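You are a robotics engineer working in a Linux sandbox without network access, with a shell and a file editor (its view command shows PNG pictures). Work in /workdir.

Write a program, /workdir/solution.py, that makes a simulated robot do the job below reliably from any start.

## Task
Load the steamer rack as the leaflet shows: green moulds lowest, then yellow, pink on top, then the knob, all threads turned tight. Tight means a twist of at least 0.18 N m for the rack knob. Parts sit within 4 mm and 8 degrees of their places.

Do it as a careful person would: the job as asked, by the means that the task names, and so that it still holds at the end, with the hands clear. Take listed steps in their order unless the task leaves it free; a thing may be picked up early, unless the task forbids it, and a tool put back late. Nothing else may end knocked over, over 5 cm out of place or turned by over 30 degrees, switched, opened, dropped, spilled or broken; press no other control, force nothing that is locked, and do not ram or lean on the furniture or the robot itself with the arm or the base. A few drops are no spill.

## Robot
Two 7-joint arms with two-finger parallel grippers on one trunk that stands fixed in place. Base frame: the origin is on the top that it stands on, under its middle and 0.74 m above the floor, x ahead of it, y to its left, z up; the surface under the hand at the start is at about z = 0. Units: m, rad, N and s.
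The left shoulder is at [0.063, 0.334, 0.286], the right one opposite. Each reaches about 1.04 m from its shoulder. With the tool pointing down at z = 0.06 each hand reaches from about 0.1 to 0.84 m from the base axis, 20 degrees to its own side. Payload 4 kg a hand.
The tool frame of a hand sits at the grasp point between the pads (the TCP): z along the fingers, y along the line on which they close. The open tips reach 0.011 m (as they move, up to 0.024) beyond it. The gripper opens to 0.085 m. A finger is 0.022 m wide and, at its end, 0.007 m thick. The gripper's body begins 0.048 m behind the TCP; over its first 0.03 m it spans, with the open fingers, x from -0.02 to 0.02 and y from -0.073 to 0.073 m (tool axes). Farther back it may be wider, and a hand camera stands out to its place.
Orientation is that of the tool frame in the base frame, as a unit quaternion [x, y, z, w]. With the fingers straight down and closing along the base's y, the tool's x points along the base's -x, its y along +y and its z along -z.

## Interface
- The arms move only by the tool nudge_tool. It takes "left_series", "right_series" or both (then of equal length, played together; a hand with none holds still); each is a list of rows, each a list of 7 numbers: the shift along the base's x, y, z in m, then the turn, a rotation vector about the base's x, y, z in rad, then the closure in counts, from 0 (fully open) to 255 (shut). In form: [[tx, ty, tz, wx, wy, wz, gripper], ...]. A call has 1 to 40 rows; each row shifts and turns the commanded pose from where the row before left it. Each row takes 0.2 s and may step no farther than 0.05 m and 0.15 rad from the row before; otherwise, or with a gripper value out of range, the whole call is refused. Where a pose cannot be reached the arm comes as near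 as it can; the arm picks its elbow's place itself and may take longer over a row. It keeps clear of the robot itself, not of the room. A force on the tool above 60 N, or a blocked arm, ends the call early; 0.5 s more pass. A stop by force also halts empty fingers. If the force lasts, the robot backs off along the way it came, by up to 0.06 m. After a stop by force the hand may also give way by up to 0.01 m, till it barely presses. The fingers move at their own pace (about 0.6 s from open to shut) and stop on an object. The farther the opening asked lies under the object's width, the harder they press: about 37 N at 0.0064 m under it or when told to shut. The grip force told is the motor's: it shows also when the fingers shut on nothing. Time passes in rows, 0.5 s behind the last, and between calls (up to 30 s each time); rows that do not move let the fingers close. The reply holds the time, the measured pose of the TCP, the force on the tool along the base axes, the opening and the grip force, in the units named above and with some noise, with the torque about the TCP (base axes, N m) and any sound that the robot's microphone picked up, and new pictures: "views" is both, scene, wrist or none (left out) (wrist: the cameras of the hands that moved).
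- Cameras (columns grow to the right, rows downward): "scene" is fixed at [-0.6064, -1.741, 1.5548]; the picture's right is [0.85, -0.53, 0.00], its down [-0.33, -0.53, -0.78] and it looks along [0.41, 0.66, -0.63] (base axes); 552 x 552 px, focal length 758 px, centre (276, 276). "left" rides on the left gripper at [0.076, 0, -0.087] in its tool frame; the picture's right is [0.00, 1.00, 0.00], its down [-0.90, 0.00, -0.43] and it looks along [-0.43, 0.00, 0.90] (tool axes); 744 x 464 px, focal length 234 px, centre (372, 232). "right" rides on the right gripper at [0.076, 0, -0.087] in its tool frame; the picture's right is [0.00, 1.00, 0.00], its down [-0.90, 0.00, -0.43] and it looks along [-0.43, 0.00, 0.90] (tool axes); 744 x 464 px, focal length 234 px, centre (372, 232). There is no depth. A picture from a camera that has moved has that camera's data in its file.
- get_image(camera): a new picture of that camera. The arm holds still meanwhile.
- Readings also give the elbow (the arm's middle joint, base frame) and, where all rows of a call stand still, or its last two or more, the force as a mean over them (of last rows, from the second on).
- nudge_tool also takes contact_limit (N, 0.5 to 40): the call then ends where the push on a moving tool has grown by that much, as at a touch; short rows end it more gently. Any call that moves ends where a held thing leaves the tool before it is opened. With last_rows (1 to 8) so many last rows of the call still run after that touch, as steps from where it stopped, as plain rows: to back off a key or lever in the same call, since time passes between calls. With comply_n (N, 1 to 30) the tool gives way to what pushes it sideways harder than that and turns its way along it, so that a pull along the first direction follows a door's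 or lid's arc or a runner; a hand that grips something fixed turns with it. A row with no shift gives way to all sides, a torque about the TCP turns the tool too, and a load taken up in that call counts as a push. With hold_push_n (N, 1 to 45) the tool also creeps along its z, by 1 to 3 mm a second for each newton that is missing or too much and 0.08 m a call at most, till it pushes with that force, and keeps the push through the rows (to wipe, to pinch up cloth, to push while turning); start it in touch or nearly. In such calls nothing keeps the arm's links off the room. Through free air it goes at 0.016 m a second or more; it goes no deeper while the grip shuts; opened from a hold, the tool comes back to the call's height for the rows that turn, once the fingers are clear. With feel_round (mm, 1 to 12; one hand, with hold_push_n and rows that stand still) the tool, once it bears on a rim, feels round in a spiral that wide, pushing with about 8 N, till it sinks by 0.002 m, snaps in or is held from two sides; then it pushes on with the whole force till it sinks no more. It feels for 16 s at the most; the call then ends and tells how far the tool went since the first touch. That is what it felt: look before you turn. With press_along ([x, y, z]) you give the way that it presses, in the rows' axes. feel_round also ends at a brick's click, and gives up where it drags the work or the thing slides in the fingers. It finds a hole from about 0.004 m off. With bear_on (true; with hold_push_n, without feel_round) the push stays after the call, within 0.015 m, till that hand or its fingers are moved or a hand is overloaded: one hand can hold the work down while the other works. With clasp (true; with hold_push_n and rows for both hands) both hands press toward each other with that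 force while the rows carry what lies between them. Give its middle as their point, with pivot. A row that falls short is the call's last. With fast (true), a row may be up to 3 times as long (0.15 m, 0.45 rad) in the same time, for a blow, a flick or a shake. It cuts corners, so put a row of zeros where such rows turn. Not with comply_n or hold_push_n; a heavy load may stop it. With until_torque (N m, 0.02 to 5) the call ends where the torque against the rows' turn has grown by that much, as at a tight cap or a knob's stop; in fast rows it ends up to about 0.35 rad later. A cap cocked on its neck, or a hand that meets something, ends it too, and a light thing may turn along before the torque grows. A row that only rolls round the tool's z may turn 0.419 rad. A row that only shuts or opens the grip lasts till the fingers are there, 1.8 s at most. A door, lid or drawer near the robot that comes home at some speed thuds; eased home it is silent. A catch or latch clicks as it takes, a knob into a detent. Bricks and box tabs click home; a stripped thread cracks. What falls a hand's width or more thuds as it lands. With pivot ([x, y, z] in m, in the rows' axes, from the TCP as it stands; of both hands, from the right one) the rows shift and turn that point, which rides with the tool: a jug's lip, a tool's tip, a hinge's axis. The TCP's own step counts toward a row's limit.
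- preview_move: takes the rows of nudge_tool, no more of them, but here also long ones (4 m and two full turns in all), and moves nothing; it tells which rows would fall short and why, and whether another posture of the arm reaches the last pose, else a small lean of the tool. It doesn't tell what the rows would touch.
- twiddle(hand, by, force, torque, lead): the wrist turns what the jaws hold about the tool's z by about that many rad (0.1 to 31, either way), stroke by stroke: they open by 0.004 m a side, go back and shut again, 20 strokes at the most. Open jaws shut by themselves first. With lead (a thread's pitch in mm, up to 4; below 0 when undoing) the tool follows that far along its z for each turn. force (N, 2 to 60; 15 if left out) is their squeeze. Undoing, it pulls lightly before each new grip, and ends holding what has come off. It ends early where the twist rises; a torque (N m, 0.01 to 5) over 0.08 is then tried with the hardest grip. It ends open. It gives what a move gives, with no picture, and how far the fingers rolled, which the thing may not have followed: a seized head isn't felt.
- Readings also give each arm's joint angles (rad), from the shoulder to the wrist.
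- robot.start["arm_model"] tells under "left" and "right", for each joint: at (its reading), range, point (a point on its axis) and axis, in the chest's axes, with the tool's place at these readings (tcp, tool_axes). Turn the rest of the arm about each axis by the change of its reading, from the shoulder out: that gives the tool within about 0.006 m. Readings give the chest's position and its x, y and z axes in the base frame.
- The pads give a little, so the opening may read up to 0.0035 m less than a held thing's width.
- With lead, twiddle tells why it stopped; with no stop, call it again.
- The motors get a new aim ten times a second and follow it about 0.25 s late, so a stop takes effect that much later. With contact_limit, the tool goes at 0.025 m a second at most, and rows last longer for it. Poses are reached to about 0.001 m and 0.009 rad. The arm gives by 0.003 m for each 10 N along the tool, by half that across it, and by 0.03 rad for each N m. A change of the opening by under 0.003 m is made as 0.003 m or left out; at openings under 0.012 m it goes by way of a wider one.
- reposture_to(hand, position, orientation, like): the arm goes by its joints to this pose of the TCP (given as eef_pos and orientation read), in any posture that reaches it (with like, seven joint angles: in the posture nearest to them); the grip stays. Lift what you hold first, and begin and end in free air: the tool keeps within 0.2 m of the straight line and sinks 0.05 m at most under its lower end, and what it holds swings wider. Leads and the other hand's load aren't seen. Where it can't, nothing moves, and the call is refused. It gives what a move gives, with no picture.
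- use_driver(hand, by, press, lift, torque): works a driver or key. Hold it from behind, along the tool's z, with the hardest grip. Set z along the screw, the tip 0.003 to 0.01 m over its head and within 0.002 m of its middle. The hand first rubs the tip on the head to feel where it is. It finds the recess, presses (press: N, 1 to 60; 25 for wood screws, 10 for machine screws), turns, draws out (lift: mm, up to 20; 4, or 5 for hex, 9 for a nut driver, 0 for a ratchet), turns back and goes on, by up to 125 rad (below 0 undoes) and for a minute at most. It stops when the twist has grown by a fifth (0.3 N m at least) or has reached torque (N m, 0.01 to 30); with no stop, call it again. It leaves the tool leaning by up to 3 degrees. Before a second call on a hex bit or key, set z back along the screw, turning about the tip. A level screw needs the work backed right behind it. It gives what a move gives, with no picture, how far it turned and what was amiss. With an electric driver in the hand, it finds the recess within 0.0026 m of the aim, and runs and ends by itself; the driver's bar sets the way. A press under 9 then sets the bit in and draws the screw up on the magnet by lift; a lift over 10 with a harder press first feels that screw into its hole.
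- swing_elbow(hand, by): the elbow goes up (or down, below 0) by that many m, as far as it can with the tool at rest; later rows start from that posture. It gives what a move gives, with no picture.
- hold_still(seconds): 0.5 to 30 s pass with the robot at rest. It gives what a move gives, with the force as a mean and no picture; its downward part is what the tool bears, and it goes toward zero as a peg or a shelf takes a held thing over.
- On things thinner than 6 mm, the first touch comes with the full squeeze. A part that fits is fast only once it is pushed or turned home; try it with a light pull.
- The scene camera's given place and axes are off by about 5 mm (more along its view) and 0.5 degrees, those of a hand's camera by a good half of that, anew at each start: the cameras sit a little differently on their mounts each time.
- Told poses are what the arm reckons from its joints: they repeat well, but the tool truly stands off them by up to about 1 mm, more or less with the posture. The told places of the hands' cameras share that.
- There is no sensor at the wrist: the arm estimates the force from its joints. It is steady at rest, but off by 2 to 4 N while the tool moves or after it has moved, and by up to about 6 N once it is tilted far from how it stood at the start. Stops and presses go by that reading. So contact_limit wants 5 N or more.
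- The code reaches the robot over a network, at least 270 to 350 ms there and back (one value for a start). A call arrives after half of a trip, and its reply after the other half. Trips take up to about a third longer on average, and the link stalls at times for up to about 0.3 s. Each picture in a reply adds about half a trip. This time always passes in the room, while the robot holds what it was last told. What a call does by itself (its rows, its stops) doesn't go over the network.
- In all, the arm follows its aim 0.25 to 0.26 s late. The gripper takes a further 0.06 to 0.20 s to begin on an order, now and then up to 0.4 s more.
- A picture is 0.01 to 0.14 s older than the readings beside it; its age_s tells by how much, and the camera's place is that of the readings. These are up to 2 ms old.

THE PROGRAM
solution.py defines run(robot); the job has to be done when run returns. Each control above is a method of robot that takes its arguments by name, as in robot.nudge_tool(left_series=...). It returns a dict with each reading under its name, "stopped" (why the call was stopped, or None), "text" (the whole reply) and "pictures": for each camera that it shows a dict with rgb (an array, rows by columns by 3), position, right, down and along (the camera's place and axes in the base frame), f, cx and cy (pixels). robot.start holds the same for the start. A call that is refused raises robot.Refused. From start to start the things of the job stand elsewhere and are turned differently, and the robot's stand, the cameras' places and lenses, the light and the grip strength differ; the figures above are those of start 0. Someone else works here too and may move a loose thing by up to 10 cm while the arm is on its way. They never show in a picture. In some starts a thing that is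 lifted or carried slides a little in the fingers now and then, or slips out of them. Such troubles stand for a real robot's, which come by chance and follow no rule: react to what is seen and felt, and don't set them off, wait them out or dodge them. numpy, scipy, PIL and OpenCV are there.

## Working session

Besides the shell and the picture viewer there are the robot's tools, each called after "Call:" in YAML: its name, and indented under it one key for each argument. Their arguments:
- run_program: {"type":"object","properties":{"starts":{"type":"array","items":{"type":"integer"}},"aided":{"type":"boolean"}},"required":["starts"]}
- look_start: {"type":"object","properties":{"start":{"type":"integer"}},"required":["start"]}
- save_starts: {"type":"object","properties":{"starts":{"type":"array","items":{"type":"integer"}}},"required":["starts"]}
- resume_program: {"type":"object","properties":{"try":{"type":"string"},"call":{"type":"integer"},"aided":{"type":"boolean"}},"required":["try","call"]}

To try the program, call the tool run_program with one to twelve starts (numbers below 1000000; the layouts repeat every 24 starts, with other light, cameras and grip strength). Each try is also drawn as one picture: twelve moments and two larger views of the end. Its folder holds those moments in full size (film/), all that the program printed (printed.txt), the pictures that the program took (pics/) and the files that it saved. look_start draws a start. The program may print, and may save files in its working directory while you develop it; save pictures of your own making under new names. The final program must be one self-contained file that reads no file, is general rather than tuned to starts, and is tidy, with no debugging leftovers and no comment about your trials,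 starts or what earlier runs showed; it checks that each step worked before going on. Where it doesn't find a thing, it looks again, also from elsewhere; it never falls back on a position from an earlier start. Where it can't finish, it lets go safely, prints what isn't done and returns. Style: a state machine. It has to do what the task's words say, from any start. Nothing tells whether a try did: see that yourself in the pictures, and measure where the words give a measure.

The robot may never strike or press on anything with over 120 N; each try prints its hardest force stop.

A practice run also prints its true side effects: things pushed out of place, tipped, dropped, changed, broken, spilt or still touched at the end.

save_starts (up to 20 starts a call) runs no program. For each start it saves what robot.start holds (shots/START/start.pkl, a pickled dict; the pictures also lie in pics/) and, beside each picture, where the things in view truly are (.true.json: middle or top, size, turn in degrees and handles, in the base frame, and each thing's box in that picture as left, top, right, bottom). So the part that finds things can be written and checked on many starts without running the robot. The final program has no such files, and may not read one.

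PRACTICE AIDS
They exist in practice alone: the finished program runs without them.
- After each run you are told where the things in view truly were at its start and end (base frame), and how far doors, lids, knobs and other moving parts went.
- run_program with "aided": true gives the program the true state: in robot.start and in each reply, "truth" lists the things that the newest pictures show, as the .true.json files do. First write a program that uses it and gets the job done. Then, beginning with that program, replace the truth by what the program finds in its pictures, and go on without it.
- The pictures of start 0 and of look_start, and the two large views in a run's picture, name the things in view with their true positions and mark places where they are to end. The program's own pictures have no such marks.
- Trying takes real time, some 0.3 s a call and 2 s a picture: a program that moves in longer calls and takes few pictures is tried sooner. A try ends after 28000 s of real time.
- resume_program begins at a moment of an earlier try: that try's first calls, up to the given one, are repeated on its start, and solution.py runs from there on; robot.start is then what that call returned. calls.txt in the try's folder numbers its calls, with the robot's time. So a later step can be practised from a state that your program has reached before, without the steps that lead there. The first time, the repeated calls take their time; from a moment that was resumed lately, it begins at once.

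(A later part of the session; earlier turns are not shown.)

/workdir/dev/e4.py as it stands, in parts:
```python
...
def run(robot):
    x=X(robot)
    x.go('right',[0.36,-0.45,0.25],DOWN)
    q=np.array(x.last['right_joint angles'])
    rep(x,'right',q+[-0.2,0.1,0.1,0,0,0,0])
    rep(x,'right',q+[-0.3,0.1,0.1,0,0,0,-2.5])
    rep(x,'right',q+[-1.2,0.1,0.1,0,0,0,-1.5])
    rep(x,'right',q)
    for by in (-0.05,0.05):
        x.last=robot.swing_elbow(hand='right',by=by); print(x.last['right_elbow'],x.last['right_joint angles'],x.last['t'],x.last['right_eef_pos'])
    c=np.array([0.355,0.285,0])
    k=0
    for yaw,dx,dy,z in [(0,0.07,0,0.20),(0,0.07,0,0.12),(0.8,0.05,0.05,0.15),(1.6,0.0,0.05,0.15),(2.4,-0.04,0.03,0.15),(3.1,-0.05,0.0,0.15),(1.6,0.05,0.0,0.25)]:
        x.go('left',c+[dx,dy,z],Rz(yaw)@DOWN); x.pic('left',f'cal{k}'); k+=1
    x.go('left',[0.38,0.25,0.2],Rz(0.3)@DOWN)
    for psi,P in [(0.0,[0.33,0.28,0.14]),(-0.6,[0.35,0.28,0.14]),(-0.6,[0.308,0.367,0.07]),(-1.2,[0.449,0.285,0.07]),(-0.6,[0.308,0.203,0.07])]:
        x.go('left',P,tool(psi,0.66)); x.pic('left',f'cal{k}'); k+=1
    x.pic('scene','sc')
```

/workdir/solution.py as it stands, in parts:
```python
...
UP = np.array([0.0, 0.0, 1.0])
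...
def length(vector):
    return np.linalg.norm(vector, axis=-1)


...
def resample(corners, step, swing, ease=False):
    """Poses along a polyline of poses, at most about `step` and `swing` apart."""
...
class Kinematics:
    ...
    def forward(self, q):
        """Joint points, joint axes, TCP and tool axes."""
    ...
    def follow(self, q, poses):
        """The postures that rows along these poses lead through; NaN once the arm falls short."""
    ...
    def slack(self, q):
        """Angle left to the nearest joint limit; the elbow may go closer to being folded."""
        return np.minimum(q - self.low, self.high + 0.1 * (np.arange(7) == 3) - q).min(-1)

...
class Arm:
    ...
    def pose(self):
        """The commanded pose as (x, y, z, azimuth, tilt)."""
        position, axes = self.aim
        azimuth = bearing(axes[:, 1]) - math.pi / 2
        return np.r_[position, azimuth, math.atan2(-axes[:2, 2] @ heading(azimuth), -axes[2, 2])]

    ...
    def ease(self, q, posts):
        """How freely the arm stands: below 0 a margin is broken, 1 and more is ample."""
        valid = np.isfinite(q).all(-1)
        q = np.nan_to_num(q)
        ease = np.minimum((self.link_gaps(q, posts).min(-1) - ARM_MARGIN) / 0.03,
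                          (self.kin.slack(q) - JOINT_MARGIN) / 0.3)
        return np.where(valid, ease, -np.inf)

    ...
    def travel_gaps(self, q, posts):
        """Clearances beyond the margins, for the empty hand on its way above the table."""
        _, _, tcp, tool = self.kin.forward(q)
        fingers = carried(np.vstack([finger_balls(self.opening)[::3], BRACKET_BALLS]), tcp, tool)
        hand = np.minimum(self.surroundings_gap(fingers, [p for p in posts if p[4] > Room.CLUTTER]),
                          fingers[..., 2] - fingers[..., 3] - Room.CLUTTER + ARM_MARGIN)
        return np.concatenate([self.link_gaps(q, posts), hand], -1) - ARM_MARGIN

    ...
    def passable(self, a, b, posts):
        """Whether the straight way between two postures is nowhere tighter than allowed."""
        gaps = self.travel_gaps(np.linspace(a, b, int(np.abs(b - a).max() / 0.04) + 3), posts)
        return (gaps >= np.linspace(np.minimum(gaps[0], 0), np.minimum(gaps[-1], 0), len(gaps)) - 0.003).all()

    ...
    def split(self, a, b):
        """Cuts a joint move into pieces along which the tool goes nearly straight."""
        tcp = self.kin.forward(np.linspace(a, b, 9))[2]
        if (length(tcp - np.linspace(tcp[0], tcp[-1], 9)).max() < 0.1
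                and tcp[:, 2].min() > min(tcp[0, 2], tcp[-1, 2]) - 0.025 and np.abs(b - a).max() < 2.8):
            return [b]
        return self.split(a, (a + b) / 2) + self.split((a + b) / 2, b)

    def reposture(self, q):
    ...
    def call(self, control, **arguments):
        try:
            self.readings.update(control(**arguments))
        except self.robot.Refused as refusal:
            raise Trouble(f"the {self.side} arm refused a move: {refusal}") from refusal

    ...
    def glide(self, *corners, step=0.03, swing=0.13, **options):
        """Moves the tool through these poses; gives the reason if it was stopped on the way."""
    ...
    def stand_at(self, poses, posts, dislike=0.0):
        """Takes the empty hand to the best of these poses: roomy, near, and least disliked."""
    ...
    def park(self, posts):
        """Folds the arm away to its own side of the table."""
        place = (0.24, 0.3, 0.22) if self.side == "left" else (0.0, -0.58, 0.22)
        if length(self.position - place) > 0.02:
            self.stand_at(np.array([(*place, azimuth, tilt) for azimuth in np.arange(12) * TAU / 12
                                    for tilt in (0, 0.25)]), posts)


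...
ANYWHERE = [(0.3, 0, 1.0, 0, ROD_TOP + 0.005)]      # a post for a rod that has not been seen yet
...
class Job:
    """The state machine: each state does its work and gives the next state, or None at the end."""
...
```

```bash
cd /workdir; cat > dev/e7.py <<'E'
np.set_printoptions(precision=3, suppress=True, linewidth=200)
def swivel(arm, q):
    j = arm.kin.forward(q)[0]; span = j[5] - j[1]; u = span / length(span); side = np.cross(u, UP); side /= length(side); e = j[3] - j[1]
    return math.degrees(math.atan2(e @ side, e @ np.cross(side, u)))
def run(robot):
    job = Job(robot); R = job.arms["left"].readings
    room = job.room; room.side_wall = 0.59; room.shelf_front = 0.3
    job.arms["left"].park(ANYWHERE)
    arm = job.arms["right"]; rng = np.random.default_rng(1)
    arm.stand_at(np.array([(0.1, -0.65, 0.27, -1.5, 0.2)]), ANYWHERE)
    def st(tag, t0, want=None):
        print(tag, f"dt {R['t'] - t0:.1f} q", arm.q, "sw %.0f" % swivel(arm, arm.q), "pos", arm.position, "elbow", R["right_elbow"], "" if want is None else f"dq {arm.q - want}", R["stopped"], [l for l in R["text"].split("\n") if not l.startswith(("right", "chest", "truth", "left", "t:"))])
    st("start", 0)
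    for by in (-0.03, -0.1, -0.15, 0.1, 0.4, -0.05, 0.1, -0.2):
        t0 = R["t"]; arm.call(robot.swing_elbow, hand="right", by=by); st(f"swing {by}", t0)
    arm.aim = arm.position, arm.axes
    # rows against follow()
    for k in range(40):
        goal = np.array([rng.uniform(-0.1, 0.45), rng.uniform(-0.7, -0.1), rng.uniform(0.24, 0.3), arm.pose[3] + rng.uniform(-2, 2), rng.uniform(0, 0.66)])
        poses = resample([arm.pose, goal], 0.03, 0.13, True)[1:]
        track = arm.kin.follow(arm.q, poses)
        if arm.ease(track, ANYWHERE).min() < 0.1: continue
        t0 = R["t"]; arm.glide(goal); st(f"glide {len(poses)} minslack {arm.kin.slack(track).min():.2f}", t0, track[-1])
    # reposture against like
    n = 0
    while n < 14:
        q = np.clip(arm.q + rng.normal(0, 0.35, 7), arm.kin.low + 0.1, arm.kin.high - 0.1)
        if arm.travel_gaps(q, ANYWHERE).min() < 0.02 or not arm.passable(arm.q, q, ANYWHERE) or arm.kin.forward(q)[2][2] < 0.3: continue
        n += 1; t0 = R["t"]; d = np.abs(q - arm.q).max()
        try: arm.reposture(q)
        except Trouble as e: print(e)
        st(f"repost {d:.2f} slack {arm.kin.slack(q):.2f}", t0, q)
E
cat src/*.py dev/e7.py > solution.py
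```

```text
(no output)
```

Call:
run_program:
  starts: [20]

```text
start 20: the program ran to its end; ended at 72 s after 25 calls; force stops 0; side effects: none; picture: runs/015_start20/film.png
truly, at the start (base frame, m): steamer rack foot middle [0.261, 0.006, 0.081], turned 17.0 degrees; steamer plate middle [0.258, 0.367, 0.014], turned -90.0 degrees; green cake mould middle [0.308, -0.24, 0.021], turned -90.0 degrees; green cake mould middle [0.386, -0.318, 0.021], turned -90.0 degrees; rack spacer middle [0.279, 0.511, 0.013], turned 95.0 degrees; steamer plate middle [0.258, 0.203, 0.014], turned -90.0 degrees; yellow cake mould middle [0.308, -0.162, 0.021], turned -90.0 degrees; yellow cake mould middle [0.407, -0.241, 0.021], turned -129.0 degrees; rack spacer middle [0.394, 0.384, 0.017], turned 87.0 degrees; steamer plate middle [0.399, 0.285, 0.014], turned -90.0 degrees; pink cake mould middle [0.23, -0.24, 0.021], turned -90.0 degrees; pink cake mould middle [0.308, -0.318, 0.021], turned -90.0 degrees; pink cake mould middle [0.386, -0.162, 0.021], turned -90.0 degrees; rack knob middle [0.384, 0.162, 0.024], turned -9.0 degrees; steamer leaflet middle [0.562, -0.32, 0.133], turned -91.0 degrees; mould tray middle [0.308, -0.24, 0.007], turned -90.0 degrees
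truly, at the end (base frame, m): steamer rack foot middle [0.261, 0.006, 0.081], turned 17.0 degrees; steamer plate middle [0.258, 0.367, 0.014], turned -90.0 degrees; green cake mould middle [0.308, -0.24, 0.021], turned -90.0 degrees; green cake mould middle [0.211, -0.154, 0.021], turned 153.0 degrees; green cake mould middle [0.386, -0.318, 0.021], turned -90.0 degrees; rack spacer middle [0.279, 0.511, 0.013], turned 95.0 degrees; steamer plate middle [0.258, 0.203, 0.014], turned -90.0 degrees; yellow cake mould middle [0.308, -0.162, 0.021], turned -90.0 degrees; yellow cake mould middle [0.407, -0.241, 0.021], turned -129.0 degrees; rack spacer middle [0.394, 0.384, 0.017], turned 87.0 degrees; steamer plate middle [0.399, 0.285, 0.014], turned -90.0 degrees; pink cake mould middle [0.23, -0.24, 0.021], turned -90.0 degrees; pink cake mould middle [0.308, -0.318, 0.021], turned -90.0 degrees; pink cake mould middle [0.386, -0.162, 0.021], turned -90.0 degrees; rack knob middle [0.384, 0.162, 0.024], turned -9.0 degrees; rack tray middle [0.328, 0.285, 0.007], turned -90.0 degrees
  1.108  1.438  0.579  2.491] sw 12 pos [ 0.161 -0.881  0.921] elbow [0.021, -0.343, 0.7052] dq [-0.001 -0.016  0.027 -0.003 -0.033 -0.018  0.009] None []
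repost 0.86 slack 0.53 dt 3.4 q [-2.562  0.089 -1.281  0.794  1.218  0.686  1.632] sw 12 pos [-0.04  -0.83   1.017] elbow [0.0279, -0.3391, 0.705] dq [-0.041  0.    -0.039  0.006 -0.001 -0.01   0.001] None []
repost 0.62 slack 0.54 dt 2.9 q [-2.517  0.173 -1.538  1.03   1.833  0.562  1.421] sw 21 pos [ 0.091 -0.868  1.001] elbow [0.0, -0.3588, 0.7011] dq [-0.002 -0.008  0.017  0.002 -0.01  -0.016 -0.004] None []
repost 0.37 slack 0.22 dt 2.0 q [-2.77   0.044 -1.574  0.658  1.527  0.51   1.244] sw 6 pos [ 0.025 -0.721  1.158] elbow [0.045, -0.3229, 0.706] dq [ 0.065  0.006  0.042 -0.006  0.016  0.014  0.005] None []
repost 0.47 slack 0.61 dt 2.5 q [-2.445  0.435 -1.546  0.824  1.025  0.719  1.244] sw 53 pos [ 0.003 -0.975  0.861] elbow [-0.0791, -0.4311, 0.6698] dq [-0.004 -0.007  0.022  0.    -0.035 -0.014  0.011] None []
the right arm did not get to its posture: None
repost 0.80 slack 0.71 dt 8.0 q [-2.218  0.391 -0.569  0.922 -1.417  1.281  1.616] sw 18 pos [ 0.19  -0.877  0.818] elbow [-0.04, -0.4509, 0.6759] dq [ 0.057 -0.604  1.775  0.007 -2.057  0.355  0.832] None []
repost 0.31 slack 0.66 dt 2.0 q [-2.381  0.459 -0.335  0.949 -1.705  1.091  1.925] sw 12 pos [-0.068 -0.965  0.824] elbow [-0.0779, -0.4529, 0.664] dq [ 0.01  -0.003  0.019  0.001 -0.011  0.004 -0.001] None []
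repost 0.59 slack 0.67 dt 2.5 q [-2.285 -0.131  0.033  1.094 -1.375  0.96   2.213] sw 0 pos [-0.015 -0.775  0.945] elbow [0.0919, -0.2851, 0.703] dq [ 0.098 -0.001  0.073 -0.001  0.024 -0.013 -0.002] None []
repost 0.37 slack 0.40 dt 2.8 q [-2.562  0.063 -0.037  1.332 -1.031  0.71   2.192] sw 0 pos [-0.317 -0.81   0.701] elbow [0.035, -0.34, 0.706] dq [ 0.094 -0.005  0.102  0.002 -0.008  0.008 -0.003] None []
repost 0.74 slack 0.12 dt 3.3 q [-2.552  0.476  0.204  0.909 -0.871  0.969  2.932] sw -6 pos [-0.497 -0.815  0.574] elbow [-0.104, -0.4329, 0.659] dq [-0.004 -0.003 -0.008  0.004 -0.    -0.002 -0.003] None []
repost 0.47 slack 0.10 dt 2.3 q [-2.969  0.288  0.649  0.421 -1.272  1.155  2.939] sw -22 pos [-0.505 -0.489  0.935] elbow [-0.0631, -0.3449, 0.6881] dq [-0.015 -0.    -0.022 -0.014  0.019  0.005 -0.015] None []
repost 0.53 slack 0.10 dt 3.1 q [-2.962  0.473  0.674  0.951 -1.26   1.496  2.621] sw -22 pos [-0.572 -0.468  0.562] elbow [-0.1331, -0.358, 0.6581] dq [-0.008 -0.004 -0.016 -0.002  0.013 -0.006 -0.002] None []
```

```bash
cd /workdir; head -16 runs/015_start20/printed.txt | sed 's/  */ /g' | cut -c1-330
```

```text
start dt 10.7 q [-2.318 0.525 -1.297 1.721 0.415 1.47 2.574] sw 36 pos [ 0.1 -0.65 0.27] elbow [-0.0871, -0.474, 0.6531] None []
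swing -0.03 dt 1.4 q [-2.347 0.639 -1.461 1.719 0.518 1.536 2.435] sw 47 pos [ 0.1 -0.65 0.27] elbow [-0.1201, -0.4981, 0.6268] None []
swing -0.1 dt 1.9 q [-2.293 0.97 -1.831 1.721 0.757 1.792 2.066] sw 76 pos [ 0.1 -0.65 0.27] elbow [-0.1772, -0.5789, 0.529] None []
swing -0.15 dt 1.6 q [-2.168 1.21 -2.094 1.724 0.881 2.044 1.798] sw 100 pos [ 0.1 -0.65 0.27] elbow [-0.1732, -0.6449, 0.4401] None []
swing 0.1 dt 1.7 q [-2.306 0.935 -1.796 1.719 0.738 1.765 2.101] sw 73 pos [ 0.1 -0.65 0.27] elbow [-0.174, -0.5699, 0.54] None []
swing 0.4 dt 3.0 q [-2.08 0.328 -0.822 1.726 0.197 1.391 2.852] sw 17 pos [ 0.1 -0.65 0.27] elbow [-0.0101, -0.4408, 0.6859] None []
swing -0.05 dt 2.2 q [-2.342 0.606 -1.415 1.719 0.489 1.515 2.475] sw 44 pos [ 0.1 -0.65 0.27] elbow [-0.111, -0.4901, 0.6351] None []
swing 0.1 dt 2.6 q [-1.925 0.281 -0.6 1.73 0.127 1.377 2.937] sw 11 pos [ 0.1 -0.65 0.27] elbow [0.0149, -0.4342, 0.6909] None []
swing -0.2 dt 3.6 q [-2.257 1.056 -1.922 1.721 0.808 1.876 1.972] sw 85 pos [ 0.1 -0.65 0.27] elbow [-0.181, -0.6019, 0.4982] None []
repost 0.65 slack 0.51 dt 3.2 q [-2.149 0.787 -1.881 1.279 1.407 1.485 1.876] sw 76 pos [ 0.148 -0.931 0.495] elbow [-0.1121, -0.568, 0.5871] dq [-0.022 -0.033 0.049 0.001 -0.055 -0.052 0.008] None []
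repost 0.26 slack 0.67 dt 2.0 q [-2.285 0.518 -1.618 1.173 1.4 1.159 1.848] sw 52 pos [ 0.063 -0.973 0.638] elbow [-0.082, -0.4762, 0.6549] dq [-0.064 -0.152 0.243 -0.003 -0.271 -0.213 0.02 ] None []
repost 0.63 slack 0.52 dt 2.9 q [-2.531 0.108 -1.557 1.108 1.438 0.579 2.491] sw 12 pos [ 0.161 -0.881 0.921] elbow [0.021, -0.343, 0.7052] dq [-0.001 -0.016 0.027 -0.003 -0.033 -0.018 0.009] None []
repost 0.86 slack 0.53 dt 3.4 q [-2.562 0.089 -1.281 0.794 1.218 0.686 1.632] sw 12 pos [-0.04 -0.83 1.017] elbow [0.0279, -0.3391, 0.705] dq [-0.041 0. -0.039 0.006 -0.001 -0.01 0.001] None []
repost 0.62 slack 0.54 dt 2.9 q [-2.517 0.173 -1.538 1.03 1.833 0.562 1.421] sw 21 pos [ 0.091 -0.868 1.001] elbow [0.0, -0.3588, 0.7011] dq [-0.002 -0.008 0.017 0.002 -0.01 -0.016 -0.004] None []
repost 0.37 slack 0.22 dt 2.0 q [-2.77 0.044 -1.574 0.658 1.527 0.51 1.244] sw 6 pos [ 0.025 -0.721 1.158] elbow [0.045, -0.3229, 0.706] dq [ 0.065 0.006 0.042 -0.006 0.016 0.014 0.005] None []
repost 0.47 slack 0.61 dt 2.5 q [-2.445 0.435 -1.546 0.824 1.025 0.719 1.244] sw 53 pos [ 0.003 -0.975 0.861] elbow [-0.0791, -0.4311, 0.6698] dq [-0.004 -0.007 0.022 0. -0.035 -0.014 0.011] None []
```

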